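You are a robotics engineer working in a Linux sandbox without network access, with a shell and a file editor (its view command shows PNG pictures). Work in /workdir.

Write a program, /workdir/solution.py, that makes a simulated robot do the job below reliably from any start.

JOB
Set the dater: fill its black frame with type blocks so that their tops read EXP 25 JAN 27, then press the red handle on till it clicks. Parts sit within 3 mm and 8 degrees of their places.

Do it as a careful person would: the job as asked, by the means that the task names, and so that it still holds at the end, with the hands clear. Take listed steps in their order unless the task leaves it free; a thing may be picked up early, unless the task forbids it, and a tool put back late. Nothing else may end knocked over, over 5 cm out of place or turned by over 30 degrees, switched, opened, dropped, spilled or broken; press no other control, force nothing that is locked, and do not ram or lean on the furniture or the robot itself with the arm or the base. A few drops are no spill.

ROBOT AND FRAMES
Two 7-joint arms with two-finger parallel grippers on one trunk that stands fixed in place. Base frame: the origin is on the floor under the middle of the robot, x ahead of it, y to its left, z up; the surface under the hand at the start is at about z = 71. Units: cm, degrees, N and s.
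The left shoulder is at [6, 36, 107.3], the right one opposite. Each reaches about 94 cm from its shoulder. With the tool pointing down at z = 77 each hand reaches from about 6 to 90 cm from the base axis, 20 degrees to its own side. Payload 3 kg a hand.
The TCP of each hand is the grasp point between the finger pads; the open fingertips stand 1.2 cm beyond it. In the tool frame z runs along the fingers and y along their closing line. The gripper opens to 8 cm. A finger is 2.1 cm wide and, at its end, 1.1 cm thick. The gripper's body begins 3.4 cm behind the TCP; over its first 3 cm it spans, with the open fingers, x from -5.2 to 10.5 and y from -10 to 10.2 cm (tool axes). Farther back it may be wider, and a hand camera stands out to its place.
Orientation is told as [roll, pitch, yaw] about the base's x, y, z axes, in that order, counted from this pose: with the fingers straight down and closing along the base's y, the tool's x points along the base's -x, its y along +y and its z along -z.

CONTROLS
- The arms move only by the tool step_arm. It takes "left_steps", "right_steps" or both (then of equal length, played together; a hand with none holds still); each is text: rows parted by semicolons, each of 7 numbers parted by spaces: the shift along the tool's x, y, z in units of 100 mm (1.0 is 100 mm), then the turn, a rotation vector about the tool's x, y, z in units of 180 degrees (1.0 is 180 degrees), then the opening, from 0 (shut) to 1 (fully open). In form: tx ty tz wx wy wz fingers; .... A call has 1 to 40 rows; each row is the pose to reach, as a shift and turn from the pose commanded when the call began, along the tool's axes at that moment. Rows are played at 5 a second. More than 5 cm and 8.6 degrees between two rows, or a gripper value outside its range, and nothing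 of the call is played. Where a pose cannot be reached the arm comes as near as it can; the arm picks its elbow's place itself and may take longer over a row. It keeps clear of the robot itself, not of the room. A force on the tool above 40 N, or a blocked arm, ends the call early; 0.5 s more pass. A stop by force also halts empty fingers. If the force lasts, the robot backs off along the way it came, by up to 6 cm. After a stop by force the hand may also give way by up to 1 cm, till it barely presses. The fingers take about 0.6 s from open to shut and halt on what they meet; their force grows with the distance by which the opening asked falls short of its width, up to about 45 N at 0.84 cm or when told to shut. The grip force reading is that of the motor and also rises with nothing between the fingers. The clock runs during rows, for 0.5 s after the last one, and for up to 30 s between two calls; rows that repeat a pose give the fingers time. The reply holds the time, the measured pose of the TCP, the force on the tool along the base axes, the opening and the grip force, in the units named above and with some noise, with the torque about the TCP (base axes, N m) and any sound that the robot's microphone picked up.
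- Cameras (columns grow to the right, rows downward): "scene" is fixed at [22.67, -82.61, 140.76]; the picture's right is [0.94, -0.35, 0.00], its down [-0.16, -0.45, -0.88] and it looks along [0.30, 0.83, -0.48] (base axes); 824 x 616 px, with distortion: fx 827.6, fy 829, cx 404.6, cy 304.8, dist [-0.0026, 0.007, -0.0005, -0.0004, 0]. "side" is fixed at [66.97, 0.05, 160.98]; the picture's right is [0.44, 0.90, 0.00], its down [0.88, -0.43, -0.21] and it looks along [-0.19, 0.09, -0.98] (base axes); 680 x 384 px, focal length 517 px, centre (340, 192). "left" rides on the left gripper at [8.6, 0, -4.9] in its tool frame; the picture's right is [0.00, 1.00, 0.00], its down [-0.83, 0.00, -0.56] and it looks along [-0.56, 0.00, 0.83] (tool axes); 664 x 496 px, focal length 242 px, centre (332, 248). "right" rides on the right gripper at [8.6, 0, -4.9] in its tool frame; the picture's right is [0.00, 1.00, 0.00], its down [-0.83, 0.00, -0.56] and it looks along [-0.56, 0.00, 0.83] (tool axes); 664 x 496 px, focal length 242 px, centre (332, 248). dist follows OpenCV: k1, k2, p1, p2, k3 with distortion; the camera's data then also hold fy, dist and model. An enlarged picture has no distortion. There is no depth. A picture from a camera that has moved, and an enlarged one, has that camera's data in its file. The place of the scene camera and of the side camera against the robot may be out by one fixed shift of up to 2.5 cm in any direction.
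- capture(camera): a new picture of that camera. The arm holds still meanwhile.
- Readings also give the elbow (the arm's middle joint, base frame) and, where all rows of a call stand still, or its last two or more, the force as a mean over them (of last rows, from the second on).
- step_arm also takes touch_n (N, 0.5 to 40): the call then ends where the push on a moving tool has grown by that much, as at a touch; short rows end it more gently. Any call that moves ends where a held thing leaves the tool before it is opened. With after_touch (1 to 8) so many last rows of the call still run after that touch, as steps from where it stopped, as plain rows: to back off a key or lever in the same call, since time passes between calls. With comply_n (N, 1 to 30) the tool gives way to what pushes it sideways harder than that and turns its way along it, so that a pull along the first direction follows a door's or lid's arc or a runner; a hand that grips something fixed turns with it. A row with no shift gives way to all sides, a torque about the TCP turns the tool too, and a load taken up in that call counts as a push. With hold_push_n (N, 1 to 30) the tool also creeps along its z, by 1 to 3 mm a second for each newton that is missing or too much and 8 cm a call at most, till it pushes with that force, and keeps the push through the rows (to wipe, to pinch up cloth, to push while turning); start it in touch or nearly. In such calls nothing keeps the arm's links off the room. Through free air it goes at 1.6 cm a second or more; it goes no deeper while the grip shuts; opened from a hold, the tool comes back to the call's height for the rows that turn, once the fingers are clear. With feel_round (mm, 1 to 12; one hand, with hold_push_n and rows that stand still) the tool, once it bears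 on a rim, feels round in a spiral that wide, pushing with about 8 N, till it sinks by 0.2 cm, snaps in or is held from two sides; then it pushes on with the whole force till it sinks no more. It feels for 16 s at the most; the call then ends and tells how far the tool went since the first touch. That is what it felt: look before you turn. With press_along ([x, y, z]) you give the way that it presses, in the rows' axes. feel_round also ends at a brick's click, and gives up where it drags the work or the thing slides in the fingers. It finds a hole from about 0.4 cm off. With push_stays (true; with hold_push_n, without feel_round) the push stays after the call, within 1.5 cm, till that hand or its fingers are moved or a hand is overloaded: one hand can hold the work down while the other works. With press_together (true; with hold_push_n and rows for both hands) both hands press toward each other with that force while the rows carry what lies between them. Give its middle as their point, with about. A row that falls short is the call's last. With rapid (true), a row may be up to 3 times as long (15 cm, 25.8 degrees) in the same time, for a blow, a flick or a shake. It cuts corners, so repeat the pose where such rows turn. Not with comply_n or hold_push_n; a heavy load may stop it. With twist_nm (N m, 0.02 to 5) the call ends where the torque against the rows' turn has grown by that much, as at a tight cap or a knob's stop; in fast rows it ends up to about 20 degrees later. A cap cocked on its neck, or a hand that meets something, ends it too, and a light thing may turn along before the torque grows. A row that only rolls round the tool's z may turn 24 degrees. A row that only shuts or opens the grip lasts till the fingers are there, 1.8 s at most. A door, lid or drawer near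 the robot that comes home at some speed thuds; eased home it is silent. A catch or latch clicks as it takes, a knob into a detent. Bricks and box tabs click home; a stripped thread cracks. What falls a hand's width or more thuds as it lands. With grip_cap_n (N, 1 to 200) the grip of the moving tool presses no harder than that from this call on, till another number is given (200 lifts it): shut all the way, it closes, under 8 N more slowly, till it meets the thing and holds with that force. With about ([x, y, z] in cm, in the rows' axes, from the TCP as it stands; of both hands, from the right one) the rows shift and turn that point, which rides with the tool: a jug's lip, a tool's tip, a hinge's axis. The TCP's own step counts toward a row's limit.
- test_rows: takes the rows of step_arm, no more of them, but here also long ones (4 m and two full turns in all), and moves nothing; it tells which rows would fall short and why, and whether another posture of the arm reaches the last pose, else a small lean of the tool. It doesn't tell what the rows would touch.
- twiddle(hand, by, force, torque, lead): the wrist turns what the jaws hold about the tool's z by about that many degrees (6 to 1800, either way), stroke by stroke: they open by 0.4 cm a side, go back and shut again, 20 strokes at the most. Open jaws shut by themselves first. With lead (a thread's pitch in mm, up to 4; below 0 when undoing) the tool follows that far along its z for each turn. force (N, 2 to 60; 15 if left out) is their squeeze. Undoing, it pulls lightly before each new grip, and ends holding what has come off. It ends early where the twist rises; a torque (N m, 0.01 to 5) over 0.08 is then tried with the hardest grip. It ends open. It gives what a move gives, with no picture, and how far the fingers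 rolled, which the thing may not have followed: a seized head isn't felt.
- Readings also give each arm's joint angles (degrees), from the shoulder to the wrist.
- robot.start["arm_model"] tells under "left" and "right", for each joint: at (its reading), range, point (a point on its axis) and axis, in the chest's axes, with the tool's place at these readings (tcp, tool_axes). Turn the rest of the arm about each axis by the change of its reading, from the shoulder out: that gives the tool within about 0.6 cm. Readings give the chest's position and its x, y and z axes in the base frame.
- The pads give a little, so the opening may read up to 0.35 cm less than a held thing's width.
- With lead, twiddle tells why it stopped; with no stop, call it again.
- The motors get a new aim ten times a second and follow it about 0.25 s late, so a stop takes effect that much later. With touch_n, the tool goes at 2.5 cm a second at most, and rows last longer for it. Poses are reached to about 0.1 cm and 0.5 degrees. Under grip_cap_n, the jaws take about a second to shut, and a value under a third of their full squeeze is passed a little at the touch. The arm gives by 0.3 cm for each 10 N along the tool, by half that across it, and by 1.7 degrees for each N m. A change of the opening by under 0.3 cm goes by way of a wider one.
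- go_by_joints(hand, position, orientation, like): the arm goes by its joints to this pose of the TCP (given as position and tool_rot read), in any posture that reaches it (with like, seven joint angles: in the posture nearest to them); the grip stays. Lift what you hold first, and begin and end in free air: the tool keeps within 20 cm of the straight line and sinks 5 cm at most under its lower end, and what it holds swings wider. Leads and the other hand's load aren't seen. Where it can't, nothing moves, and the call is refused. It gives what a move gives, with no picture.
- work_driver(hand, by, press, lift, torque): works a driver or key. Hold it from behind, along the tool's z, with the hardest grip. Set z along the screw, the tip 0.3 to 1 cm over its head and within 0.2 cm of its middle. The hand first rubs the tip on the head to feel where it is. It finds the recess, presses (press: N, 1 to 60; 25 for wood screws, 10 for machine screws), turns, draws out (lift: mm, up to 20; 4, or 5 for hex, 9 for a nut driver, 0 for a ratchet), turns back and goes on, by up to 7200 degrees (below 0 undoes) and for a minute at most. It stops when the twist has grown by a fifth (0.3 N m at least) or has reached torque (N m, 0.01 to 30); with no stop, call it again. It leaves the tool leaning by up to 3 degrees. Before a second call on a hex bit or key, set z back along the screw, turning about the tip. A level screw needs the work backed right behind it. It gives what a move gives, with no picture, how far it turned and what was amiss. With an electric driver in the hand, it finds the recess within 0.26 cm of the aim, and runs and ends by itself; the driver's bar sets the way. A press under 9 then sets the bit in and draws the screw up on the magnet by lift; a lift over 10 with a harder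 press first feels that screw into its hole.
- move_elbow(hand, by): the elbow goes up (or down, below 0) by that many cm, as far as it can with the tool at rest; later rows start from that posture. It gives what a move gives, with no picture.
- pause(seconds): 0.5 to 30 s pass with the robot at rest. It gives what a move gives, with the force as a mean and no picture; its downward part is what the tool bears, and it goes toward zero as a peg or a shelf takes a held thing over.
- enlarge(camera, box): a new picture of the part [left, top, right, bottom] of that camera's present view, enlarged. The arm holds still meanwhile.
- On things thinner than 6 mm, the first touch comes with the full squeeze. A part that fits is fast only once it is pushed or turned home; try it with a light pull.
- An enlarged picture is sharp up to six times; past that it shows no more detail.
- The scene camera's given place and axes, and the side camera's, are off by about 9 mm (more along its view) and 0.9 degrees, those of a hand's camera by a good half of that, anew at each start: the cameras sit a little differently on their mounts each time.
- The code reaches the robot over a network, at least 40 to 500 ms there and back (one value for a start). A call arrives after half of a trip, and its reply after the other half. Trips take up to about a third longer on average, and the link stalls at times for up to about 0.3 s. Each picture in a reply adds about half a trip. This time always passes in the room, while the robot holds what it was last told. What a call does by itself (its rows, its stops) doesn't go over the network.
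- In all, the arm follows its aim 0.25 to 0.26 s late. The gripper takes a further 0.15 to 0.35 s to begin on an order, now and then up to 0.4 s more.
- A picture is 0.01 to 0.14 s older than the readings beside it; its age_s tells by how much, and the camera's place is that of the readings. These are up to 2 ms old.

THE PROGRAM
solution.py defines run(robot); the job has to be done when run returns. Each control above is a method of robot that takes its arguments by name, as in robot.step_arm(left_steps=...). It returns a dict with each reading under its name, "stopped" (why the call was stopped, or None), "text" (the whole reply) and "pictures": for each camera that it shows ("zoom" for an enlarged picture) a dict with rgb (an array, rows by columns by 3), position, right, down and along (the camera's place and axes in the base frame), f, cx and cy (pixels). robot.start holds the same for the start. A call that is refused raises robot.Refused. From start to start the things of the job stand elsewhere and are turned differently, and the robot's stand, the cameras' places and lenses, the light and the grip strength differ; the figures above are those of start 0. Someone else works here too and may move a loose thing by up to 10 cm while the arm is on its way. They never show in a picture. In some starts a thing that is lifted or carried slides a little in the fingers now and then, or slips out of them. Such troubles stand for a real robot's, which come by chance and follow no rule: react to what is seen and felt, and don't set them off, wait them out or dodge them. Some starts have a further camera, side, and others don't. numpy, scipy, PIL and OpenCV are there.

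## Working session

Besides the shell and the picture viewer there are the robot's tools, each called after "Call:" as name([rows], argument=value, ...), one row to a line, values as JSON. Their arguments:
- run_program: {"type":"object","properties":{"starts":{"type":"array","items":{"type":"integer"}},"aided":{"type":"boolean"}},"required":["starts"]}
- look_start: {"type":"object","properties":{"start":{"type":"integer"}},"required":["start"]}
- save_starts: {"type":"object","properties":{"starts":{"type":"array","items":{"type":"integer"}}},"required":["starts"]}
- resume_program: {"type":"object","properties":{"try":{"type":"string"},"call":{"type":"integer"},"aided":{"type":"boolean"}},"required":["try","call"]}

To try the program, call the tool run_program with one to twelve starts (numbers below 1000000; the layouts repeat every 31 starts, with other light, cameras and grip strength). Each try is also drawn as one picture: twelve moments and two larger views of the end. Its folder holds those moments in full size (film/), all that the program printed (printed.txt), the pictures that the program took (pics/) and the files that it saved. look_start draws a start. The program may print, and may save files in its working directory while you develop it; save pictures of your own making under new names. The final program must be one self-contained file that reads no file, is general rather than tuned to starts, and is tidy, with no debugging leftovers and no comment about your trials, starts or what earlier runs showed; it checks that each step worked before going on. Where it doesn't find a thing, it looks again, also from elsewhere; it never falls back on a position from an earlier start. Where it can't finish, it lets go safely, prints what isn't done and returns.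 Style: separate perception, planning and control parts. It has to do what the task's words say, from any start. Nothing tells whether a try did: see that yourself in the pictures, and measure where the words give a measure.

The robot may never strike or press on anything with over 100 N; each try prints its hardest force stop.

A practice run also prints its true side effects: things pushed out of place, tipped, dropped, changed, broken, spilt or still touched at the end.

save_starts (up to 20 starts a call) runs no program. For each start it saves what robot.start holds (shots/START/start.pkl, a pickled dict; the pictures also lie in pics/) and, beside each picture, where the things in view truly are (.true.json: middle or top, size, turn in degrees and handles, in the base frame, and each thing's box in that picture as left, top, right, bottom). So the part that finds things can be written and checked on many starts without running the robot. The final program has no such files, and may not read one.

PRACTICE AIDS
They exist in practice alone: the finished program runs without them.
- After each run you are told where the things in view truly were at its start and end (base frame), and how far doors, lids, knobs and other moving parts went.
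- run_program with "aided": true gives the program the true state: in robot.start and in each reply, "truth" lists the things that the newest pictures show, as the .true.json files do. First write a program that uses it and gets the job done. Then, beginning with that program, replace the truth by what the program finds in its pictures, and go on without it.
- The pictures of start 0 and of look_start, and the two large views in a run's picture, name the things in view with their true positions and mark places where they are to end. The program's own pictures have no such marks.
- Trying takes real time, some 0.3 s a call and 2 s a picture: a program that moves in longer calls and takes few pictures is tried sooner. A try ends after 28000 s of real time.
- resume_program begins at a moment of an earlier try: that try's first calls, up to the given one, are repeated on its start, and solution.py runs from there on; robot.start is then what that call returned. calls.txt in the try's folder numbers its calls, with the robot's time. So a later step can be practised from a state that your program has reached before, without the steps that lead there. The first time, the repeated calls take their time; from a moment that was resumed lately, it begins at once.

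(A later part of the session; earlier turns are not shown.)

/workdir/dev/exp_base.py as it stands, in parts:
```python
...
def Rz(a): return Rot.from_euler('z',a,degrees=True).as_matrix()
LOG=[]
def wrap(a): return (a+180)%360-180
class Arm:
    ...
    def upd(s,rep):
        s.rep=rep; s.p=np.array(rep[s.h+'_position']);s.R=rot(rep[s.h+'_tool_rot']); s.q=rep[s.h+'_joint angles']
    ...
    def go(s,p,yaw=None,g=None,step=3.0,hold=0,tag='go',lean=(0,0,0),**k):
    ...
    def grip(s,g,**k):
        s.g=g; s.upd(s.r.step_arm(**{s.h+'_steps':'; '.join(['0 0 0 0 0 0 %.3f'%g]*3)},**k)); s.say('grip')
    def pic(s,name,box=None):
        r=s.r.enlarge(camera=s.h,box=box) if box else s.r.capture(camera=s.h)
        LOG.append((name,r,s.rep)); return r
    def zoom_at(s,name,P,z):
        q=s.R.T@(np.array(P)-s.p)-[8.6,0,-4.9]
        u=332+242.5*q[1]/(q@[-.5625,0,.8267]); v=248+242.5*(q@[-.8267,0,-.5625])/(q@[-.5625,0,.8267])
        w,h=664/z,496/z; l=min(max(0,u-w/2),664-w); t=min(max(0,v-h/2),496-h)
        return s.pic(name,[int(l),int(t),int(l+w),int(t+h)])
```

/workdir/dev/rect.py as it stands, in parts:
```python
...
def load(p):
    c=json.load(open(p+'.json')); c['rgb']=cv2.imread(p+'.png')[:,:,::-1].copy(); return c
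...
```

```bash
cd /workdir; head -32 runs/005_start0/printed.txt | cut -c1-120
```

```text
start t 44.2 [73.33, 25.26, 77.34] [-0.3, 0.2, -135.2] F [0.7, 0.4, 0.0] gap 2.15 16.7 stop None ['2.51 times; it has an
zero [0, 0, 0] [73.33 25.26 77.34] [-0.3, 0.2, -135.2] 45.1 [0.3, -0.9, 0.3]
zero [0, 0, 0] [73.33 25.26 77.34] [-0.3, 0.2, -135.2] 46.0 [0.6, 0.9, -0.8]
zero [0, 0, 0] [73.33 25.26 77.34] [-0.3, 0.2, -135.2] 46.8 [0.0, -0.2, 0.6]
zero [0, 0, 0] [73.33 25.26 77.34] [-0.3, 0.2, -135.2] 47.7 [-0.1, -0.5, -0.2]
pause [73.33 25.26 77.34] [-0.3, 0.2, -135.2]
pause [73.33 25.26 77.34] [-0.3, 0.2, -135.2]
pause [73.33 25.26 77.34] [-0.3, 0.2, -135.2]
pause [73.33 25.26 77.34] [-0.3, 0.2, -135.2]
z [0, 0, -0.005] [73.37 25.39 77.34] [-0.3, 0.2, -135.2] 55.1 [0.0, -0.6, -0.1]
z [0, 0, 0.005] [73.37 25.38 77.33] [-0.3, 0.2, -135.2] 55.9 [0.5, -0.9, -0.4]
z [0, 0, -0.005] [73.37 25.38 77.33] [-0.3, 0.2, -135.2] 56.8 [1.0, -0.4, -0.1]
z [0, 0, 0.005] [73.37 25.38 77.33] [-0.3, 0.2, -135.2] 57.6 [0.0, 0.4, -0.2]
z [0, 0, -0.005] [73.37 25.38 77.33] [-0.3, 0.2, -135.2] 58.5 [-0.5, 0.3, -0.9]
z [0, 0, 0.005] [73.37 25.38 77.33] [-0.3, 0.2, -135.2] 59.3 [0.5, 0.8, -1.0]
z [0, 0, -0.02] [73.37 25.38 77.33] [-0.3, 0.2, -135.2] 60.2 [-0.4, 0.1, 0.1]
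z [0, 0, 0.02] [73.37 25.38 77.21] [-0.3, 0.2, -135.2] 61.0 [0.5, -0.1, -0.1]
z [0, 0, -0.02] [73.37 25.39 77.21] [-0.3, 0.2, -135.2] 61.9 [-0.7, 0.7, 0.5]
z [0, 0, 0.02] [73.37 25.38 77.21] [-0.3, 0.2, -135.2] 62.7 [0.4, 0.1, -0.7]
z [0, 0, -0.02] [73.38 25.39 77.31] [-0.3, 0.2, -135.2] 63.6 [-0.4, -0.3, 0.3]
z [0, 0, 0.02] [73.38 25.38 77.31] [-0.3, 0.2, -135.2] 64.4 [-0.1, 0.0, 0.3]
z [0, 0, -0.05] [73.38 25.38 77.31] [-0.3, 0.2, -135.2] 65.3 [-0.5, 0.1, -0.2]
z [0, 0, 0.05] [73.36 25.37 77.2 ] [-0.3, 0.2, -135.2] 66.1 [0.3, -0.5, -0.3]
z [0, 0, -0.05] [73.36 25.36 77.31] [-0.3, 0.2, -135.2] 67.0 [-0.8, -1.4, -0.1]
z [0, 0, 0.05] [73.36 25.36 77.3 ] [-0.3, 0.2, -135.2] 67.8 [0.4, -0.4, 0.4]
z [0, 0, -0.05] [73.37 25.36 77.3 ] [-0.3, 0.2, -135.2] 68.6 [0.5, 0.3, -0.6]
z [0, 0, 0.05] [73.37 25.36 77.3 ] [-0.3, 0.2, -135.2] 69.5 [-0.1, 0.1, -0.7]
z [0, 0, -0.1] [73.35 25.37 77.4 ] [-0.3, 0.2, -135.2] 70.3 [0.2, -0.2, -0.9]
z [0, 0, 0.1] [73.37 25.37 77.3 ] [-0.3, 0.2, -135.2] 71.2 [-0.5, 0.5, 0.1]
z [0, 0, -0.1] [73.37 25.39 77.39] [-0.3, 0.2, -135.2] 72.0 [0.1, -0.1, 0.7]
z [0, 0, 0.1] [73.36 25.38 77.26] [-0.3, 0.2, -135.2] 72.8 [-0.1, 0.2, -0.2]
z [0, 0, -0.1] [73.36 25.37 77.4 ] [-0.3, 0.2, -135.2] 73.7 [-0.3, 0.2, 0.5]
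```

```bash
cd /workdir; cat dev/exp_base.py > solution.py; cat >> solution.py <<'E'
def run(robot):
    L=Arm(robot,'left'); L.g=0
    ex=Rz(-135)[:,0]; ey=Rz(-135)[:,1]; C=np.array([69.65,21.57,0])-5.2*ex
    def rel(): return np.round([(L.p-C)@ex,(L.p-C)@ey,L.p[2]],2)
    L.say=lambda t:None
    for tn in (3,14):
      for ax in (ex,ey):
        for o in (-.3,-.2,-.15,-.1,-.05,0,.05,.1,.15,.2,.3):
            for i in range(3):
                L.go(C+ax*o+[0,0,76.15],-135)
                if np.linalg.norm((L.p-C-ax*o)[:2])<.04: break
            a=rel()
            r=L.go(C+ax*o+[0,0,75.35],-135,step=.1,touch_n=tn)
            b=rel(); F=np.array(r['left_wrist_force'])
            print(tn,'x' if ax is ex else 'y',o,a,b,'STOP' if r['stopped'] else 'in',np.round([F@ex,F@ey,F[2]],1),r['left_finger_gap'])
            L.go(L.p*[1,1,0]+[0,0,76.15],-135)
        r=L.zoom_at('z',L.p-[0,0,1],2.5)
        print([ (t['name'],t['centre'],t['yaw'],t['tilt']) for t in r['truth'] if 'exp' in t['name'] or 'frame' in t['name']],L.p)
E
```

```text
(no output)
```

Call:
resume_program(try="runs/004_start0", call=31, aided=true)

```text
start 0: the program ran to its end; ended at 261 s after 184 calls; force stops 0; side effects: date exp1 is still touched; picture: runs/006_start0/film.png
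truly, at the start (base frame, cm): exp type block middle [54.8, -1.1, 72.9], turned -135.0 degrees; two type block middle [62.5, -5.2, 72.5], turned -114.0 degrees; five type block middle [57.2, 15.6, 72.5], turned -51.0 degrees; jan type block middle [74.8, 5.1, 72.5], turned -69.0 degrees; two type block middle [61.8, -11.3, 72.5], turned -4.0 degrees; seven type block middle [79.4, 10.1, 72.5], turned -134.0 degrees; dater handle middle [74.9, 15.1, 73.8], turned -151.0 degrees; kitchen scale tare button middle [65.0, -17.6, 72.9], slid to -0.0 (shut 0.0, open 0.2); kitchen scale middle [75.0, -19.8, 71.9], turned -135.0 degrees; one type block middle [53.0, 5.7, 72.9], turned -135.0 degrees; dater frame middle [69.6, 21.6, 72.8], turned -135.0 degrees; jun type block middle [58.9, 3.1, 72.9], turned -135.0 degrees; three type block middle [51.1, -4.8, 72.9], turned -135.0 degrees; order card middle [83.8, -8.1, 71.0], turned -47.0 degrees; ink pad middle [86.6, -37.1, 71.8], turned -135.0 degrees; card offcut middle [91.2, -17.7, 71.0], turned -115.0 degrees
truly, at the end (base frame, cm): exp type block middle [73.6, 25.0, 74.2], turned -135.0 degrees; two type block middle [62.5, -5.2, 72.5], turned -114.0 degrees; five type block middle [57.2, 15.6, 72.5], turned -51.0 degrees; jan type block middle [74.8, 5.1, 72.5], turned -69.0 degrees; two type block middle [61.8, -11.3, 72.5], turned -4.0 degrees; seven type block middle [79.4, 10.1, 72.5], turned -134.0 degrees; dater handle middle [74.9, 15.1, 73.8], turned -151.0 degrees; dater frame middle [69.6, 21.5, 72.8], turned -135.0 degrees; marker cap middle [85.6, 7.8, 72.0], turned 134.0 degrees; black marker pen middle [82.0, 4.5, 71.9], turned 135.0 degrees; jun type block middle [58.9, 3.1, 72.9], turned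 -135.0 degrees; one type block middle [53.0, 5.7, 72.9], turned -135.0 degrees; order card middle [83.8, -8.1, 71.0], turned -47.0 degrees; three type block middle [51.1, -4.8, 72.9], turned -135.0 degrees; right front corner flap tab middle [115.4, 18.5, 74.0], turned to 0.0 degrees (shut 0.0, open 60.0); right front corner flap middle [115.5, 16.3, 74.0], turned to 0.0 degrees (shut 0.0, open 90.0)
truly, parts that move: kitchen scale tare button slides from 0 (shut) to 2 (open) mm: -0 at the start, -0 to -0 on the way, -0 at the end; right front corner flap tab turns from 0 (shut) to 60 (open) degrees: 0 at the start, 0 to 0 on the way, 0 at the end; right front corner flap turns from 0 (shut) to 90 (open) degrees: 0 at the start, 0 to 0 on the way, 0 at the end
.577e+01] STOP [0.1 0.3 0.4] 2.15
[('exp type block', [73.6, 25.1, 74.6], -135.0, 1), ('dater frame', [69.7, 21.6, 72.8], -135.0, 0)] [73.52 25.02 76.13]
14 x -0.3 [-2.700e-01 -1.000e-02  7.615e+01] [-2.100e-01  6.000e-02  7.601e+01] STOP [2.  1.  0.3] 2.15
14 x -0.2 [-1.000e-01  2.000e-02  7.618e+01] [-0.2   0.14 75.73] in [1.8 0.6 7.1] 2.15
14 x -0.15 [-1.500e-01 -6.000e-02  7.615e+01] [-0.24  0.08 75.71] in [ 1.9 -2.8  7.5] 2.15
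14 x -0.1 [-8.000e-02  4.000e-02  7.617e+01] [-0.12  0.09 75.73] in [0.1 0.5 4.9] 2.15
14 x -0.05 [-7.000e-02  2.000e-02  7.615e+01] [-8.000e-02  6.000e-02  7.569e+01] in [0.  0.  4.7] 2.15
14 x 0 [9.000e-02 3.000e-02 7.611e+01] [-8.000e-02  6.000e-02  7.571e+01] in [-0.1 -0.6  5.3] 2.15
14 x 0.05 [5.000e-02 4.000e-02 7.619e+01] [1.000e-02 8.000e-02 7.571e+01] in [ 1.8 -0.4  7.7] 2.15
14 x 0.1 [ 8.000e-02 -6.000e-02  7.606e+01] [ 1.200e-01 -3.000e-02  7.534e+01] in [ 0.2 -0.2  0.4] 2.15
14 x 0.15 [ 1.200e-01 -3.000e-02  7.621e+01] [ 0.13  0.13 75.71] in [ 0.3 -0.4  7.5] 2.15
14 x 0.2 [ 2.100e-01 -1.000e-02  7.615e+01] [ 0.14  0.12 75.69] in [-0.  -1.   5.3] 2.15
14 x 0.3 [ 3.200e-01 -4.000e-02  7.619e+01] [ 0.24  0.15 75.71] in [ 0.4 -2.3  7.7] 2.15
[('exp type block', [73.2, 25.0, 74.2], -135.0, 0), ('dater frame', [69.6, 21.6, 72.8], -135.0, 0)] [73.19 25.   75.72]
14 y -0.3 [-0.1  -0.33 76.2 ] [-6.000e-02 -2.300e-01  7.571e+01] in [-0.5  0.1  7.6] 2.15
14 y -0.2 [ 7.000e-02 -1.400e-01  7.616e+01] [-0.09 -0.16 75.7 ] in [ 1.6 -0.3  6.1] 2.15
14 y -0.15 [-1.000e-02 -1.200e-01  7.613e+01] [ 2.000e-02 -1.000e-01  7.538e+01] in [-0.1  0.5 -0.3] 2.15
14 y -0.1 [ 3.000e-02 -8.000e-02  7.613e+01] [-1.500e-01 -1.000e-02  7.568e+01] in [ 0.2 -1.5  5.2] 2.15
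14 y -0.05 [-1.200e-01 -5.000e-02  7.606e+01] [-3.000e-02  3.000e-02  7.537e+01] in [ 0.3 -0.4 -0.4] 2.15
14 y 0 [-3.000e-02  1.000e-02  7.622e+01] [ 1.000e-01 -5.000e-02  7.534e+01] in [-0.7  0.1 -0.5] 2.15
14 y 0.05 [-3.000e-02  4.000e-02  7.627e+01] [-7.000e-02  1.900e-01  7.571e+01] in [-0.2 -0.8  7.2] 2.15
14 y 0.1 [-0.    0.08 76.21] [-7.00e-02  1.60e-01  7.57e+01] in [ 1.6 -0.1  7. ] 2.15
14 y 0.15 [ 0.    0.12 76.21] [-0.08  0.27 75.7 ] in [1.3 0.4 6.8] 2.15
14 y 0.2 [-3.000e-02  1.800e-01  7.618e+01] [4.000e-02 3.000e-01 7.569e+01] in [ 0.5 -0.5  5.6] 2.15
14 y 0.3 [4.000e-02 3.000e-01 7.618e+01] [-1.000e-02  3.600e-01  7.571e+01] in [ 1.3 -1.8  5.2] 2.15
[('exp type block', [73.6, 25.0, 74.2], -135.0, 0), ('dater frame', [69.6, 21.5, 72.8], -135.0, 0)] [73.57 24.96 75.81]
```

```bash
cd /workdir; cat runs/006_start0/printed.txt | cut -c1-190
```

```text
3 x -0.3 [-2.700e-01  3.000e-02  7.651e+01] [-2.70e-01  4.00e-02  7.65e+01] STOP [ 1.2 -0.2  0.6] 2.13
3 x -0.2 [-2.000e-01  1.000e-02  7.609e+01] [-2.100e-01 -2.000e-02  7.611e+01] STOP [ 2.4 -1.   1.7] 2.15
3 x -0.15 [-2.200e-01  6.000e-02  7.623e+01] [-5.000e-02  1.000e-02  7.562e+01] STOP [ 0.8 -0.3 -1. ] 2.15
3 x -0.1 [-1.000e-01  3.000e-02  7.611e+01] [-5.000e-02  1.000e-02  7.558e+01] STOP [-0.  -0.7 -1. ] 2.15
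3 x -0.05 [-6.000e-02  3.000e-02  7.613e+01] [-3.000e-02 -1.000e-02  7.534e+01] in [0.2 0.2 0.9] 2.15
3 x 0 [-5.000e-02 -4.000e-02  7.615e+01] [ 4.000e-02 -4.000e-02  7.541e+01] in [-0.3  0.3 -0.1] 2.15
3 x 0.05 [ 6.000e-02 -9.000e-02  7.611e+01] [2.000e-02 5.000e-02 7.542e+01] in [ 0.5 -0.1 -0.2] 2.15
3 x 0.1 [ 1.000e-01 -2.000e-02  7.612e+01] [2.000e-02 6.000e-02 7.537e+01] in [ 0.4  1.2 -0.8] 2.15
3 x 0.15 [1.700e-01 1.000e-02 7.616e+01] [9.000e-02 2.000e-02 7.539e+01] in [-0.4  0.7 -0.1] 2.15
3 x 0.2 [ 0.17 -0.11 76.2 ] [1.700e-01 4.000e-02 7.565e+01] STOP [-0.6 -0.1 -1.2] 2.15
3 x 0.3 [ 0.34 -0.   76.18] [3.100e-01 1.000e-02 7.575e+01] STOP [-0.1 -0.1  1.5] 2.15
[('exp type block', [73.1, 25.1, 74.6], -135.0, 1), ('dater frame', [69.6, 21.5, 72.8], -135.0, 0)] [73.11 25.04 76.14]
3 y -0.3 [-4.000e-02 -2.600e-01  7.623e+01] [-5.000e-02 -3.500e-01  7.576e+01] STOP [-0.4 -0.5 -0.4] 2.15
3 y -0.2 [-5.000e-02 -2.100e-01  7.618e+01] [-7.000e-02 -1.900e-01  7.576e+01] STOP [-0.7 -1.4  0.9] 2.15
3 y -0.15 [ 3.000e-02 -1.500e-01  7.616e+01] [-2.000e-02 -1.700e-01  7.575e+01] STOP [0.4 0.1 1.3] 2.15
3 y -0.1 [-0.   -0.1  76.06] [ 4.000e-02 -6.000e-02  7.557e+01] STOP [-0.4  0.2 -0.1] 2.15
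3 y -0.05 [ 2.000e-02 -6.000e-02  7.616e+01] [ 0.000e+00 -4.000e-02  7.557e+01] STOP [ 0.1 -0.1  0.7] 2.15
3 y 0 [ 2.000e-02 -1.000e-02  7.613e+01] [-0.000e+00  4.000e-02  7.577e+01] STOP [0.6 0.8 0.8] 2.15
3 y 0.05 [1.000e-02 6.000e-02 7.615e+01] [-3.000e-02  4.000e-02  7.529e+01] in [-0.3 -0.6  0.6] 2.15
3 y 0.1 [2.00e-02 1.30e-01 7.61e+01] [ 0.    0.15 75.76] STOP [ 0.1 -0.5  1.7] 2.15
3 y 0.15 [2.000e-02 1.400e-01 7.618e+01] [-5.000e-02  1.400e-01  7.575e+01] STOP [-0.2 -0.4 -0.1] 2.15
3 y 0.2 [5.000e-02 1.900e-01 7.621e+01] [-2.000e-02  1.800e-01  7.575e+01] STOP [0.  0.1 0.8] 2.15
3 y 0.3 [2.000e-02 3.000e-01 7.614e+01] [1.000e-02 3.300e-01 7.577e+01] STOP [0.1 0.3 0.4] 2.15
[('exp type block', [73.6, 25.1, 74.6], -135.0, 1), ('dater frame', [69.7, 21.6, 72.8], -135.0, 0)] [73.52 25.02 76.13]
14 x -0.3 [-2.700e-01 -1.000e-02  7.615e+01] [-2.100e-01  6.000e-02  7.601e+01] STOP [2.  1.  0.3] 2.15
14 x -0.2 [-1.000e-01  2.000e-02  7.618e+01] [-0.2   0.14 75.73] in [1.8 0.6 7.1] 2.15
14 x -0.15 [-1.500e-01 -6.000e-02  7.615e+01] [-0.24  0.08 75.71] in [ 1.9 -2.8  7.5] 2.15
14 x -0.1 [-8.000e-02  4.000e-02  7.617e+01] [-0.12  0.09 75.73] in [0.1 0.5 4.9] 2.15
14 x -0.05 [-7.000e-02  2.000e-02  7.615e+01] [-8.000e-02  6.000e-02  7.569e+01] in [0.  0.  4.7] 2.15
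14 x 0 [9.000e-02 3.000e-02 7.611e+01] [-8.000e-02  6.000e-02  7.571e+01] in [-0.1 -0.6  5.3] 2.15
14 x 0.05 [5.000e-02 4.000e-02 7.619e+01] [1.000e-02 8.000e-02 7.571e+01] in [ 1.8 -0.4  7.7] 2.15
14 x 0.1 [ 8.000e-02 -6.000e-02  7.606e+01] [ 1.200e-01 -3.000e-02  7.534e+01] in [ 0.2 -0.2  0.4] 2.15
14 x 0.15 [ 1.200e-01 -3.000e-02  7.621e+01] [ 0.13  0.13 75.71] in [ 0.3 -0.4  7.5] 2.15
14 x 0.2 [ 2.100e-01 -1.000e-02  7.615e+01] [ 0.14  0.12 75.69] in [-0.  -1.   5.3] 2.15
14 x 0.3 [ 3.200e-01 -4.000e-02  7.619e+01] [ 0.24  0.15 75.71] in [ 0.4 -2.3  7.7] 2.15
[('exp type block', [73.2, 25.0, 74.2], -135.0, 0), ('dater frame', [69.6, 21.6, 72.8], -135.0, 0)] [73.19 25.   75.72]
14 y -0.3 [-0.1  -0.33 76.2 ] [-6.000e-02 -2.300e-01  7.571e+01] in [-0.5  0.1  7.6] 2.15
14 y -0.2 [ 7.000e-02 -1.400e-01  7.616e+01] [-0.09 -0.16 75.7 ] in [ 1.6 -0.3  6.1] 2.15
14 y -0.15 [-1.000e-02 -1.200e-01  7.613e+01] [ 2.000e-02 -1.000e-01  7.538e+01] in [-0.1  0.5 -0.3] 2.15
14 y -0.1 [ 3.000e-02 -8.000e-02  7.613e+01] [-1.500e-01 -1.000e-02  7.568e+01] in [ 0.2 -1.5  5.2] 2.15
14 y -0.05 [-1.200e-01 -5.000e-02  7.606e+01] [-3.000e-02  3.000e-02  7.537e+01] in [ 0.3 -0.4 -0.4] 2.15
14 y 0 [-3.000e-02  1.000e-02  7.622e+01] [ 1.000e-01 -5.000e-02  7.534e+01] in [-0.7  0.1 -0.5] 2.15
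14 y 0.05 [-3.000e-02  4.000e-02  7.627e+01] [-7.000e-02  1.900e-01  7.571e+01] in [-0.2 -0.8  7.2] 2.15
14 y 0.1 [-0.    0.08 76.21] [-7.00e-02  1.60e-01  7.57e+01] in [ 1.6 -0.1  7. ] 2.15
14 y 0.15 [ 0.    0.12 76.21] [-0.08  0.27 75.7 ] in [1.3 0.4 6.8] 2.15
14 y 0.2 [-3.000e-02  1.800e-01  7.618e+01] [4.000e-02 3.000e-01 7.569e+01] in [ 0.5 -0.5  5.6] 2.15
14 y 0.3 [4.000e-02 3.000e-01 7.618e+01] [-1.000e-02  3.600e-01  7.571e+01] in [ 1.3 -1.8  5.2] 2.15
[('exp type block', [73.6, 25.0, 74.2], -135.0, 0), ('dater frame', [69.6, 21.5, 72.8], -135.0, 0)] [73.57 24.96 75.81]
```

```bash
cd /workdir; cat dev/exp_base.py > solution.py; cat >> solution.py <<'E'
np.set_printoptions(suppress=True)
def run(robot):
    L=Arm(robot,'left'); L.g=0
    L.grip(0,grip_cap_n=200)
    ex=Rz(-135)[:,0]; ey=Rz(-135)[:,1]; C=np.array([69.65,21.57,0])-5.2*ex
    def rel(): return np.round([(L.p-C)@ex,(L.p-C)@ey,L.p[2]],2)
    L.say=lambda t:None
    for fr,push in ((2,8),(3,6),(4,10)):
        for o in ((0,0),(.12,0),(-.12,0),(0,.15),(0,-.15),(.12,.15),(-.12,-.15),(0,.25)):
            T=C+ex*o[0]+ey*o[1]
            L.go(T+[0,0,76.2],-135);L.go(T+[0,0,76.2],-135)
            a=rel(); t0=L.rep['time']
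            r=robot.step_arm(left_steps='; '.join(['0 0 0 0 0 0 0']*3),hold_push_n=push,feel_round=fr); L.upd(r)
            b=rel(); F=np.array(r['left_wrist_force'])
            extra=[l for l in r['text'].split('\n') if not l.startswith(('left_','right','chest','time','left joints'))]
            print(fr,push,o,a,b,r['left_tool_rot'],'dt %.1f'%(r['time']-t0),np.round([F@ex,F@ey,F[2]],1),r['left_finger_gap'],r['stopped'],extra)
            L.go(L.p*[1,1,0]+[0,0,76.3],-135,step=.3)
        r=L.zoom_at('z',L.p-[0,0,1],2.5)
        print([ (t['name'],t['centre'],t['yaw'],t['tilt']) for t in r['truth'] if 'exp' in t['name'] or 'frame' in t['name']],L.p)
E
```

```text
(no output)
```

Call:
resume_program(try="runs/004_start0", call=31, aided=true)

```text
start 0: the program ran to its end; ended at 299 s after 100 calls; force stops 0; side effects: date exp1 is still touched; picture: runs/007_start0/film.png
truly, at the start (base frame, cm): exp type block middle [54.8, -1.1, 72.9], turned -135.0 degrees; two type block middle [62.5, -5.2, 72.5], turned -114.0 degrees; five type block middle [57.2, 15.6, 72.5], turned -51.0 degrees; jan type block middle [74.8, 5.1, 72.5], turned -69.0 degrees; two type block middle [61.8, -11.3, 72.5], turned -4.0 degrees; seven type block middle [79.4, 10.1, 72.5], turned -134.0 degrees; dater handle middle [74.9, 15.1, 73.8], turned -151.0 degrees; kitchen scale tare button middle [65.0, -17.6, 72.9], slid to -0.0 (shut 0.0, open 0.2); kitchen scale middle [75.0, -19.8, 71.9], turned -135.0 degrees; one type block middle [53.0, 5.7, 72.9], turned -135.0 degrees; dater frame middle [69.6, 21.6, 72.8], turned -135.0 degrees; jun type block middle [58.9, 3.1, 72.9], turned -135.0 degrees; three type block middle [51.1, -4.8, 72.9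], turned -135.0 degrees; order card middle [83.8, -8.1, 71.0], turned -47.0 degrees; ink pad middle [86.6, -37.1, 71.8], turned -135.0 degrees; card offcut middle [91.2, -17.7, 71.0], turned -115.0 degrees
truly, at the end (base frame, cm): exp type block middle [73.4, 24.8, 74.6], turned -135.0 degrees; two type block middle [62.5, -5.2, 72.5], turned -114.0 degrees; five type block middle [57.2, 15.6, 72.5], turned -51.0 degrees; jan type block middle [74.8, 5.1, 72.5], turned -69.0 degrees; two type block middle [61.8, -11.3, 72.5], turned -4.0 degrees; seven type block middle [79.4, 10.1, 72.5], turned -134.0 degrees; dater handle middle [74.9, 15.1, 73.8], turned -151.0 degrees; dater frame middle [69.6, 21.5, 72.8], turned -135.0 degrees; marker cap middle [85.6, 7.8, 72.0], turned 134.0 degrees; black marker pen middle [82.0, 4.5, 71.9], turned 135.0 degrees; jun type block middle [58.9, 3.1, 72.9], turned -135.0 degrees; one type block middle [53.0, 5.7, 72.9], turned -135.0 degrees; order card middle [83.8, -8.1, 71.0], turned -47.0 degrees; three type block middle [51.1, -4.8, 72.9], turned -135.0 degrees; right front corner flap tab middle [115.4, 18.5, 74.0], turned to 0.0 degrees (shut 0.0, open 60.0); right front corner flap middle [115.5, 16.3, 74.0], turned to 0.0 degrees (shut 0.0, open 90.0)
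truly, parts that move: kitchen scale tare button slides from 0 (shut) to 2 (open) mm: -0 at the start, -0 to -0 on the way, -0 at the end; right front corner flap tab turns from 0 (shut) to 60 (open) degrees: 0 at the start, 0 to 0 on the way, 0 at the end; right front corner flap turns from 0 (shut) to 90 (open) degrees: 0 at the start, 0 to 0 on the way, 0 at the end
held from two sides; the commanded pose is now the measured one ['the left tool went since the first touch: [-0.11, -0.08, -1.06]', 'stopped in row 3 (left hand): it sank and bears again, or is held from two sides; the commanded pose is now the measured one']
4 10 (0, 0.15) [ 0.    0.13 76.14] [ 0.07 -0.08 74.76] [0.0, -0.1, -135.2] dt 6.3 [ 0.7 -0.4  1.5] 2.06 stopped in row 3 (left hand): it sank and bears again, or is held from two sides; the commanded pose is now the measured one ['the left tool went since the first touch: [-0.3, 0.13, -1.08]', 'stopped in row 3 (left hand): it sank and bears again, or is held from two sides; the commanded pose is now the measured one']
4 10 (0, -0.15) [-0.   -0.16 76.21] [-0.04 -0.09 74.73] [0.1, 0.0, -135.2] dt 3.4 [0.  0.1 0.5] 2.06 stopped in row 3 (left hand): it sank and bears again, or is held from two sides; the commanded pose is now the measured one ['the left tool went since the first touch: [0.03, 0.04, -1.09]', 'stopped in row 3 (left hand): it sank and bears again, or is held from two sides; the commanded pose is now the measured one']
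4 10 (0.12, 0.15) [ 0.04  0.13 76.27] [ 0.12 -0.07 74.74] [-0.2, 0.0, -134.6] dt 5.8 [ 0.9 -0.8  1.1] 2.06 stopped in row 3 (left hand): it sank and bears again, or is held from two sides; the commanded pose is now the measured one ['the left tool went since the first touch: [-0.24, 0.09, -1.08]', 'stopped in row 3 (left hand): it sank and bears again, or is held from two sides; the commanded pose is now the measured one']
4 10 (-0.12, -0.15) [-0.14 -0.12 76.09] [-0.02 -0.07 74.73] [0.0, -0.1, -134.4] dt 4.9 [0.3 0.3 1.6] 2.06 stopped in row 3 (left hand): it sank and bears again, or is held from two sides; the commanded pose is now the measured one ['the left tool went since the first touch: [-0.09, -0.15, -1.09]', 'stopped in row 3 (left hand): it sank and bears again, or is held from two sides; the commanded pose is now the measured one']
4 10 (0, 0.25) [ 0.02  0.31 76.21] [ 0.34  0.38 75.85] [0.0, 0.6, -134.1] dt 8.3 [ 0.3 -1.4 -0.4] 2.06 stopped in row 3 (left hand): it sank and bears again, or is held from two sides; the commanded pose is now the measured one ['the left tool went since the first touch: [-0.23, -0.24, 0.02]', 'stopped in row 3 (left hand): it sank and bears again, or is held from two sides; the commanded pose is now the measured one']
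[('exp type block', [73.4, 24.8, 74.6], -135.0, 0), ('dater frame', [69.6, 21.5, 72.8], -135.0, 0)] [73.34 24.75 76.26]
```

```bash
cd /workdir; cat runs/007_start0/printed.txt | cut -c1-330 | head -18
```

```text
grip t 45.5 [73.31, 25.27, 77.33] [-0.3, 0.2, -135.2] F [0.1, -0.3, -0.5] gap 2.06 43.0 stop None []
2 8 (0, 0) [-0.05 -0.   76.06] [ 0.17 -0.12 74.77] [0.7, 0.5, -134.5] dt 5.6 [-1.6  0.   0.3] 2.06 stopped in row 3 (left hand): it sank and bears again, or is held from two sides; the commanded pose is now the measured one ['the left tool went since the first touch: [-0.21, -0.08, 0.03]', 'stopped in row 3 (left hand): it sank 
2 8 (0.12, 0) [ 0.14  0.06 76.2 ] [-0.03 -0.06 74.76] [-0.2, 0.0, -134.9] dt 4.5 [-0.3 -0.3  1.3] 2.06 stopped in row 3 (left hand): it sank and bears again, or is held from two sides; the commanded pose is now the measured one ['the left tool went since the first touch: [-0.04, 0.19, -1.08]', 'stopped in row 3 (left hand): it s
2 8 (-0.12, 0) [-0.1   0.06 76.23] [-0.01 -0.11 74.74] [0.0, -0.1, -134.7] dt 4.8 [0.1 0.1 1.3] 2.06 stopped in row 3 (left hand): it sank and bears again, or is held from two sides; the commanded pose is now the measured one ['the left tool went since the first touch: [-0.23, 0.06, -1.08]', 'stopped in row 3 (left hand): it san
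2 8 (0, 0.15) [ 0.    0.15 76.17] [ 0.   -0.11 74.75] [-0.1, -0.1, -134.7] dt 6.5 [0.8 0.1 0.2] 2.06 stopped in row 3 (left hand): it sank and bears again, or is held from two sides; the commanded pose is now the measured one ['the left tool went since the first touch: [-0.26, 0.19, -1.09]', 'stopped in row 3 (left hand): it san
2 8 (0, -0.15) [ 0.   -0.21 76.22] [ 0.05 -0.06 74.75] [-0.2, -0.1, -135.2] dt 3.5 [ 0.1 -1.   1. ] 2.06 stopped in row 3 (left hand): it sank and bears again, or is held from two sides; the commanded pose is now the measured one ['the left tool went since the first touch: [0.02, -0.13, -1.1]', 'stopped in row 3 (left hand): it 
2 8 (0.12, 0.15) [ 0.09  0.19 76.17] [-0.04  0.36 75.83] [0.1, 0.3, -136.0] dt 17.5 [-1.1 -1.9  7.9] 2.06 None ['the left tool went since the first touch: [0.19, 0.04, 0.0]']
2 8 (-0.12, -0.15) [-0.04 -0.18 76.23] [ 0.14 -0.03 74.77] [-0.1, 0.1, -134.9] dt 4.9 [ 0.6 -0.1  1.7] 2.06 stopped in row 3 (left hand): it sank and bears again, or is held from two sides; the commanded pose is now the measured one ['the left tool went since the first touch: [-0.05, -0.25, -1.09]', 'stopped in row 3 (left hand)
2 8 (0, 0.25) [-0.05  0.21 76.23] [ 0.02 -0.08 74.75] [-0.1, 0.0, -133.9] dt 12.9 [0.2 0.4 1.8] 2.06 stopped in row 3 (left hand): it sank and bears again, or is held from two sides; the commanded pose is now the measured one ['the left tool went since the first touch: [-0.33, 0.17, -1.09]', 'stopped in row 3 (left hand): it san
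[('exp type block', [73.3, 25.4, 74.6], -135.0, 0), ('dater frame', [69.7, 21.6, 72.8], -135.0, 0)] [73.31 25.31 76.3 ]
3 6 (0, 0) [-0.13 -0.01 76.18] [-0.04 -0.09 74.76] [-0.3, -0.3, -134.8] dt 15.5 [ 2.1 -1.5  0.9] 2.06 stopped in row 3 (left hand): it sank and bears again, or is held from two sides; the commanded pose is now the measured one ['the left tool went since the first touch: [-0.05, 0.07, 0.01]', 'stopped in row 3 (left hand): it san
3 6 (0.12, 0) [ 0.09  0.05 76.27] [ 0.07 -0.12 74.76] [0.0, 0.0, -134.8] dt 4.6 [ 0.5 -0.1  1.6] 2.06 stopped in row 3 (left hand): it sank and bears again, or is held from two sides; the commanded pose is now the measured one ['the left tool went since the first touch: [-0.14, 0.11, -1.09]', 'stopped in row 3 (left hand): it sa
3 6 (-0.12, 0) [-0.14  0.04 76.23] [-0.03 -0.11 74.74] [-0.2, 0.0, -134.9] dt 4.5 [-0.1  0.1  1.6] 2.06 stopped in row 3 (left hand): it sank and bears again, or is held from two sides; the commanded pose is now the measured one ['the left tool went since the first touch: [-0.22, 0.02, -1.1]', 'stopped in row 3 (left hand): it s
3 6 (0, 0.15) [-0.03  0.22 76.27] [-0.   -0.11 74.75] [-0.1, -0.1, -135.0] dt 6.8 [-1.1  0.7  0.9] 2.06 stopped in row 3 (left hand): it sank and bears again, or is held from two sides; the commanded pose is now the measured one ['the left tool went since the first touch: [-0.29, 0.2, -1.09]', 'stopped in row 3 (left hand): it s
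3 6 (0, -0.15) [ 0.01 -0.18 76.3 ] [-0.02 -0.11 74.74] [0.2, 0.2, -135.0] dt 3.9 [-0.4  0.1 -0.8] 2.06 stopped in row 3 (left hand): it sank and bears again, or is held from two sides; the commanded pose is now the measured one ['the left tool went since the first touch: [0.03, -0.03, -1.08]', 'stopped in row 3 (left hand): it s
3 6 (0.12, 0.15) [ 0.11  0.11 76.13] [ 0.14 -0.1  74.76] [0.1, 0.0, -135.0] dt 6.4 [1.1 0.8 0.5] 2.06 stopped in row 3 (left hand): it sank and bears again, or is held from two sides; the commanded pose is now the measured one ['the left tool went since the first touch: [-0.19, 0.11, -1.08]', 'stopped in row 3 (left hand): it sa
3 6 (-0.12, -0.15) [-0.17 -0.13 76.24] [-0.03 -0.09 74.76] [0.0, -0.1, -134.9] dt 5.2 [0.2 0.4 0.7] 2.06 stopped in row 3 (left hand): it sank and bears again, or is held from two sides; the commanded pose is now the measured one ['the left tool went since the first touch: [-0.09, -0.11, -1.09]', 'stopped in row 3 (left hand): i
3 6 (0, 0.25) [-0.01  0.25 76.18] [-0.03 -0.   74.75] [0.0, -0.1, -134.9] dt 6.7 [0.2 0.4 0.6] 2.06 stopped in row 3 (left hand): it sank and bears again, or is held from two sides; the commanded pose is now the measured one ['the left tool went since the first touch: [-0.23, 0.17, -1.09]', 'stopped in row 3 (left hand): it sank
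```

```bash
cd /workdir; cat dev/exp_base.py > solution.py; cat >> solution.py <<'E'
np.set_printoptions(suppress=True)
def run(robot):
    L=Arm(robot,'left'); Rr=Arm(robot,'right')
    things=robot.start['truth']
    Rr.go([35,-40,105],0)
    F=np.array([69.62,21.58,0]); ex=Rz(-135)[:,0]
    used=[]
    say=L.say; L.say=lambda t:None
    for name,x in [('exp',-5.2),('two',-2.7),('five',-.9),('jan',1.6),('two',4.1),('seven',5.9)]:
        t=[t for t in things if t['name'].startswith(name) and t not in used][0]; used.append(t)
        c=np.array(t['centre'])+[0,0,1.5]
        opts=[wrap(t['yaw']+180),t['yaw']]
        k=int(np.argmin([abs(wrap(o+60)) for o in opts])); yaw=opts[k]
        L.go(c+[0,0,6],yaw,g=.45); L.go(c+[0,0,2],yaw)
        L.go(c+[0,0,.2],yaw,step=.5,touch_n=4)
        L.grip(0)
        L.go(c+[0,0,6],yaw)
        y2=[45,-135][k]
        P=F+ex*x
        L.go(P+[0,0,80],y2); L.go(P+[0,0,77.3],y2)
        L.go(P+[0,0,74.3],y2,step=.3,touch_n=4); say('plain')
        if L.p[2]>75.2:
            L.upd(robot.step_arm(left_steps='; '.join(['0 0 0 0 0 0 0']*3),hold_push_n=6,feel_round=3)); say('feel')
        L.grip(.42)
        L.go(L.p+[0,0,5],y2)
    L.go(F+[3,-3,84],-45,g=1); L.zoom_at('filled',F+[0,0,74.6],2)
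    L.say=say
    t=[t for t in things if 'handle' in t['name']][0]
    c=np.array(t['centre'])*[1,1,0]; yaw=t['yaw']+90
    L.go(c+[0,0,83],yaw,g=.7); L.zoom_at('pre',c+[0,0,74],1.5)
    L.go(c+[0,0,76.0],yaw,step=.5,touch_n=4); L.grip(0); L.pic('held')
    L.go(c+[0,0,90],yaw); L.pic('held up')
    L.go([60,5,100],-90,lean=(-70,0,0)); Rr.go([62,-25,95],90,lean=(60,0,0)); Rr.zoom_at('under',L.p+L.R[:,2]*4,2.5)
    Rr.go([35,-40,105],0)
    L.go(F+[0,0,85],-45); L.go(F+[0,0,80.3],-45); L.pic('hover')
    pickle.dump(LOG,open('log.pkl','wb'))
    L.go(F+[0,0,77.5],-45,step=.2,touch_n=4); L.pic('touch')
    for i in range(8):
        L.upd(robot.step_arm(left_steps='0 0 0.02 0 0 0 0;0 0 0.02 0 0 0 0;0 0 0.02 0 0 0 0')); L.say('push')
    r=L.pic('end')
    print([ (t['name'],t['centre'],t['yaw'],t['tilt']) for t in r['truth'] if 'block' in t['name'] or 'dater' in t['name']],L.p)
    L.grip(.7); L.go(L.p+[0,0,8],-45); L.pic('clear')
    LOG.append(('scene',robot.enlarge(camera='scene',box=[400,280,520,370]),None))
    pickle.dump(LOG,open('log.pkl','wb'))
E
```

```text
(no output)
```

Call:
run_program(starts=[0], aided=true)

```text
start 0: the program ran to its end; ended at 183 s after 95 calls; force stops 0; side effects: none; picture: runs/008_start0/film.png
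truly, at the start (base frame, cm): exp type block middle [54.8, -1.1, 72.9], turned -135.0 degrees; two type block middle [62.5, -5.2, 72.5], turned -114.0 degrees; five type block middle [57.2, 15.6, 72.5], turned -51.0 degrees; jan type block middle [74.8, 5.1, 72.5], turned -69.0 degrees; two type block middle [61.8, -11.3, 72.5], turned -4.0 degrees; seven type block middle [79.4, 10.1, 72.5], turned -134.0 degrees; dater handle middle [74.9, 15.1, 73.8], turned -151.0 degrees; kitchen scale tare button middle [65.0, -17.6, 72.9], slid to -0.0 (shut 0.0, open 0.2); kitchen scale middle [75.0, -19.8, 71.9], turned -135.0 degrees; one type block middle [53.0, 5.7, 72.9], turned -135.0 degrees; dater frame middle [69.6, 21.6, 72.8], turned -135.0 degrees; jun type block middle [58.9, 3.1, 72.9], turned -135.0 degrees; three type block middle [51.1, -4.8, 72.9], turned -135.0 degrees; order card middle [83.8, -8.1, 71.0], turned -47.0 degrees; ink pad middle [86.6, -37.1, 71.8], turned -135.0 degrees; card offcut middle [91.2, -17.7, 71.0], turned -115.0 degrees
truly, at the end (base frame, cm): exp type block middle [73.4, 25.3, 73.1], turned -135.0 degrees; two type block middle [71.6, 23.5, 73.1], turned -135.0 degrees; five type block middle [70.3, 22.2, 73.1], turned -135.0 degrees; jan type block middle [68.6, 20.4, 73.1], turned -135.0 degrees; two type block middle [66.8, 18.7, 73.1], turned -135.0 degrees; seven type block middle [65.5, 17.4, 73.1], turned -134.0 degrees; dater handle middle [69.7, 21.6, 76.3], turned -135.0 degrees; dater frame middle [69.7, 21.6, 72.8], turned -135.0 degrees; jun type block middle [58.9, 3.1, 72.9], turned -135.0 degrees; marker cap middle [85.6, 7.8, 72.0], turned 134.0 degrees; black marker pen middle [82.0, 4.5, 71.9],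 turned 135.0 degrees; one type block middle [53.0, 5.7, 72.9], turned -135.0 degrees; three type block middle [51.1, -4.8, 72.9], turned -135.0 degrees; order card middle [83.8, -8.1, 71.0], turned -47.0 degrees; top cabinet drawer middle [78.0, 5.5, 50.3], slid to 0.0 (shut 0.0, open 45.5); kitchen scale tare button middle [65.0, -17.6, 72.9], slid to -0.0 (shut 0.0, open 0.2)
truly, parts that move: kitchen scale tare button slides from 0 (shut) to 2 (open) mm: -0 at the start, -0 to -0 on the way, -0 at the end; top cabinet drawer slides from 0 (shut) to 455 (open) mm: 0 at the start, 0 to 0 on the way, 0 at the end; right front corner flap tab turns from 0 (shut) to 60 (open) degrees: 0 at the start, 0 to 0 on the way, 0 at the end
4.99, 94.87] [0.3, -60.0, 89.9] F [0.6, -0.2, 0.4] gap 7.99 0.1 stop None []
go [ 35. -40. 105.] 0.0 t 160.5 [34.89, -39.94, 105.1] [-0.4, -0.1, -0.1] F [0.1, 0.7, 0.5] gap 7.99 0.1 stop None []
go [69.62 21.58 85.  ] -45.0 t 164.3 [69.66, 21.65, 85.01] [0.1, -0.1, -45.3] F [0.4, 0.0, -0.7] gap 2.82 44.7 stop None []
go [69.62 21.58 80.3 ] -45.0 t 165.3 [69.54, 21.5, 80.29] [0.0, 0.2, -44.8] F [0.7, 0.9, -1.1] gap 2.82 45.1 stop None []
go [69.62 21.58 77.5 ] -45.0 t 168.5 [69.71, 21.55, 78.49] [0.0, 0.2, -44.9] F [0.9, 0.0, -0.2] gap 2.82 44.9 stop stopped in row 11 (left hand): the force on the tool changed by as much as was asked; the commanded pose now lies on the row's line, as far along as the tool got ['heard: snap', "stopped in row 11 (left hand): the force on the tool changed by as much as was asked; the commanded pose now lies on the row's line, as far along as the tool got"]
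push t 169.9 [69.72, 21.55, 78.49] [0.0, 0.2, -44.9] F [-1.9, 0.5, 3.4] gap 2.82 45.2 stop None []
push t 171.3 [69.71, 21.56, 78.48] [0.0, 0.0, -44.9] F [-0.6, 0.1, 5.6] gap 2.82 45.0 stop None []
push t 172.7 [69.74, 21.56, 78.48] [0.0, 0.0, -44.9] F [-3.1, 1.0, 8.5] gap 2.82 45.3 stop None []
push t 173.9 [69.75, 21.56, 78.48] [0.0, 0.0, -44.9] F [-4.7, 1.0, 15.2] gap 2.82 44.8 stop None []
push t 175.2 [69.73, 21.54, 78.48] [0.0, 0.0, -44.9] F [-6.8, 2.0, 18.5] gap 2.82 45.0 stop None []
push t 176.4 [69.73, 21.55, 78.48] [0.0, 0.0, -44.9] F [-9.7, 2.2, 22.5] gap 2.82 45.1 stop None []
push t 177.6 [69.74, 21.55, 78.48] [0.0, 0.1, -44.9] F [-10.4, 2.7, 27.9] gap 2.82 44.4 stop None []
push t 178.9 [69.74, 21.54, 78.48] [0.0, 0.1, -44.9] F [-12.7, 2.4, 31.1] gap 2.82 44.7 stop None []
[('exp type block', [73.4, 25.3, 73.1], -135.0, 0), ('two type block', [71.6, 23.5, 73.1], -135.0, 0), ('five type block', [70.3, 22.2, 73.1], -135.0, 0), ('jan type block', [68.6, 20.4, 73.1], -135.0, 0), ('two type block', [66.8, 18.7, 73.1], -135.0, 0), ('seven type block', [65.5, 17.4, 73.1], -134.0, 0), ('dater handle', [69.7, 21.6, 76.3], -135.0, 0), ('dater frame', [69.7, 21.6, 72.8], -135.0, 0), ('jun type block', [58.9, 3.1, 72.9], -135.0, 0), ('one type block', [53.0, 5.7, 72.9], -135.0, 0), ('three type block', [51.1, -4.8, 72.9], -135.0, 0)] [69.74 21.54 78.48]
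grip t 181.6 [69.77, 21.52, 78.49] [0.0, 0.4, -44.9] F [0.3, 0.2, 0.3] gap 5.61 0.0 stop None []
go [69.77 21.52 86.49] -45.0 t 182.8 [69.66, 21.59, 84.92] [-0.2, -0.4, -45.4] F [-0.1, 0.8, -0.3] gap 5.61 0.1 stop None []
```

```bash
cd /workdir; cat runs/008_start0/printed.txt | cut -c1-160; cat > dev/sheet.py <<'E'
import pickle, cv2, numpy as np,sys
def sheet(sel,out,cols,sc=1):
    ims=[]
    for n,r,rep in sel:
        im=list(r['pictures'].values())[0]['rgb'][:,:,::-1].copy(); im=cv2.resize(im,(int(664*sc),int(496*sc)),interpolation=cv2.INTER_AREA); cv2.putText(im,n,(5,20),0,0.6,(0,255,255),2); ims.append(im)
    while len(ims)%cols: ims.append(ims[0]*0)
    cv2.imwrite(out,np.vstack([np.hstack(ims[i:i+cols]) for i in range(0,len(ims),cols)]))
if __name__=='__main__':
    sheet(pickle.load(open(sys.argv[1],'rb')),'dev/t1.png',int(sys.argv[2]),float(sys.argv[3]))
E
python3 dev/sheet.py runs/008_start0/log.pkl 4 .7
```

```text
go [ 35. -40. 105.] 0.0 t 3.3 [34.96, -39.99, 104.95] [0.1, -0.1, 0.0] F [0.4, 0.9, 0.5] gap 7.99 0.1 stop None []
plain t 18.3 [73.32, 25.34, 75.86] [-0.2, 0.0, -135.2] F [0.4, 0.2, -0.6] gap 2.08 45.3 stop stopped in row 7 (left hand): the force on the tool changed by as m
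feel t 36.4 [73.34, 25.36, 74.79] [-0.1, -0.1, -135.0] F [-3.6, -1.2, 5.4] gap 2.08 45.3 stop None ['the left tool went since the first touch: [0.05, 0.02, 0.0]
plain t 55.8 [71.61, 23.62, 74.88] [0.2, 0.0, -135.0] F [-0.5, -0.4, 0.1] gap 2.09 45.3 stop stopped in row 10 (left hand): the force on the tool changed by as 
plain t 73.3 [70.24, 22.22, 74.79] [-0.2, -0.1, -135.2] F [1.5, 0.0, -0.1] gap 2.05 45.2 stop stopped in row 11 (left hand): the force on the tool changed by as
plain t 89.4 [68.57, 20.35, 75.84] [-0.1, -0.1, -135.0] F [0.0, 1.1, -0.5] gap 2.07 44.7 stop stopped in row 7 (left hand): the force on the tool changed by as 
feel t 95.3 [68.46, 20.37, 74.76] [0.3, 0.4, -134.2] F [0.2, 0.3, 0.9] gap 2.07 44.8 stop stopped in row 3 (left hand): it sank and bears again, or is held from
plain t 114.2 [66.75, 18.59, 75.76] [-0.2, 0.1, -135.1] F [-0.5, 0.6, -0.2] gap 2.08 44.5 stop stopped in row 7 (left hand): the force on the tool changed by as
feel t 117.0 [66.71, 18.69, 74.75] [-0.1, 0.1, -135.1] F [-1.0, -0.3, 0.6] gap 2.08 44.9 stop stopped in row 3 (left hand): it sank and bears again, or is held 
plain t 132.2 [65.4, 17.4, 74.8] [0.0, 0.1, -134.9] F [0.3, 0.1, -0.1] gap 2.07 45.0 stop stopped in row 11 (left hand): the force on the tool changed by as muc
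go [74.9 15.1 83. ] -61.0 t 139.9 [74.9, 15.08, 83.0] [0.4, 0.2, -61.5] F [0.2, -0.4, 0.9] gap 5.61 0.0 stop None []
go [74.9 15.1 76. ] -61.0 t 143.7 [74.9, 15.0, 75.96] [0.0, -0.1, -60.8] F [0.1, -0.5, 0.9] gap 5.61 0.0 stop None []
grip t 145.6 [74.9, 15.0, 75.97] [0.0, -0.1, -60.8] F [-0.1, 0.2, -0.5] gap 2.82 45.2 stop None []
go [74.9 15.1 90. ] -61.0 t 147.6 [74.93, 15.11, 90.09] [0.0, -0.1, -60.8] F [0.6, -0.2, -1.1] gap 2.82 44.7 stop None []
go [ 60.   5. 100.] -90.0 t 151.1 [60.02, 5.1, 99.98] [-0.3, -70.2, -89.6] F [0.7, 0.7, -1.2] gap 2.82 45.7 stop None []
go [ 62. -25.  95.] 90.0 t 155.7 [61.97, -24.99, 94.87] [0.3, -60.0, 89.9] F [0.6, -0.2, 0.4] gap 7.99 0.1 stop None []
go [ 35. -40. 105.] 0.0 t 160.5 [34.89, -39.94, 105.1] [-0.4, -0.1, -0.1] F [0.1, 0.7, 0.5] gap 7.99 0.1 stop None []
go [69.62 21.58 85.  ] -45.0 t 164.3 [69.66, 21.65, 85.01] [0.1, -0.1, -45.3] F [0.4, 0.0, -0.7] gap 2.82 44.7 stop None []
go [69.62 21.58 80.3 ] -45.0 t 165.3 [69.54, 21.5, 80.29] [0.0, 0.2, -44.8] F [0.7, 0.9, -1.1] gap 2.82 45.1 stop None []
go [69.62 21.58 77.5 ] -45.0 t 168.5 [69.71, 21.55, 78.49] [0.0, 0.2, -44.9] F [0.9, 0.0, -0.2] gap 2.82 44.9 stop stopped in row 11 (left hand): the force on t
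push t 169.9 [69.72, 21.55, 78.49] [0.0, 0.2, -44.9] F [-1.9, 0.5, 3.4] gap 2.82 45.2 stop None []
push t 171.3 [69.71, 21.56, 78.48] [0.0, 0.0, -44.9] F [-0.6, 0.1, 5.6] gap 2.82 45.0 stop None []
push t 172.7 [69.74, 21.56, 78.48] [0.0, 0.0, -44.9] F [-3.1, 1.0, 8.5] gap 2.82 45.3 stop None []
push t 173.9 [69.75, 21.56, 78.48] [0.0, 0.0, -44.9] F [-4.7, 1.0, 15.2] gap 2.82 44.8 stop None []
push t 175.2 [69.73, 21.54, 78.48] [0.0, 0.0, -44.9] F [-6.8, 2.0, 18.5] gap 2.82 45.0 stop None []
push t 176.4 [69.73, 21.55, 78.48] [0.0, 0.0, -44.9] F [-9.7, 2.2, 22.5] gap 2.82 45.1 stop None []
push t 177.6 [69.74, 21.55, 78.48] [0.0, 0.1, -44.9] F [-10.4, 2.7, 27.9] gap 2.82 44.4 stop None []
push t 178.9 [69.74, 21.54, 78.48] [0.0, 0.1, -44.9] F [-12.7, 2.4, 31.1] gap 2.82 44.7 stop None []
[('exp type block', [73.4, 25.3, 73.1], -135.0, 0), ('two type block', [71.6, 23.5, 73.1], -135.0, 0), ('five type block', [70.3, 22.2, 73.1], -135.0, 0), ('jan
grip t 181.6 [69.77, 21.52, 78.49] [0.0, 0.4, -44.9] F [0.3, 0.2, 0.3] gap 5.61 0.0 stop None []
go [69.77 21.52 86.49] -45.0 t 182.8 [69.66, 21.59, 84.92] [-0.2, -0.4, -45.4] F [-0.1, 0.8, -0.3] gap 5.61 0.1 stop None []
```

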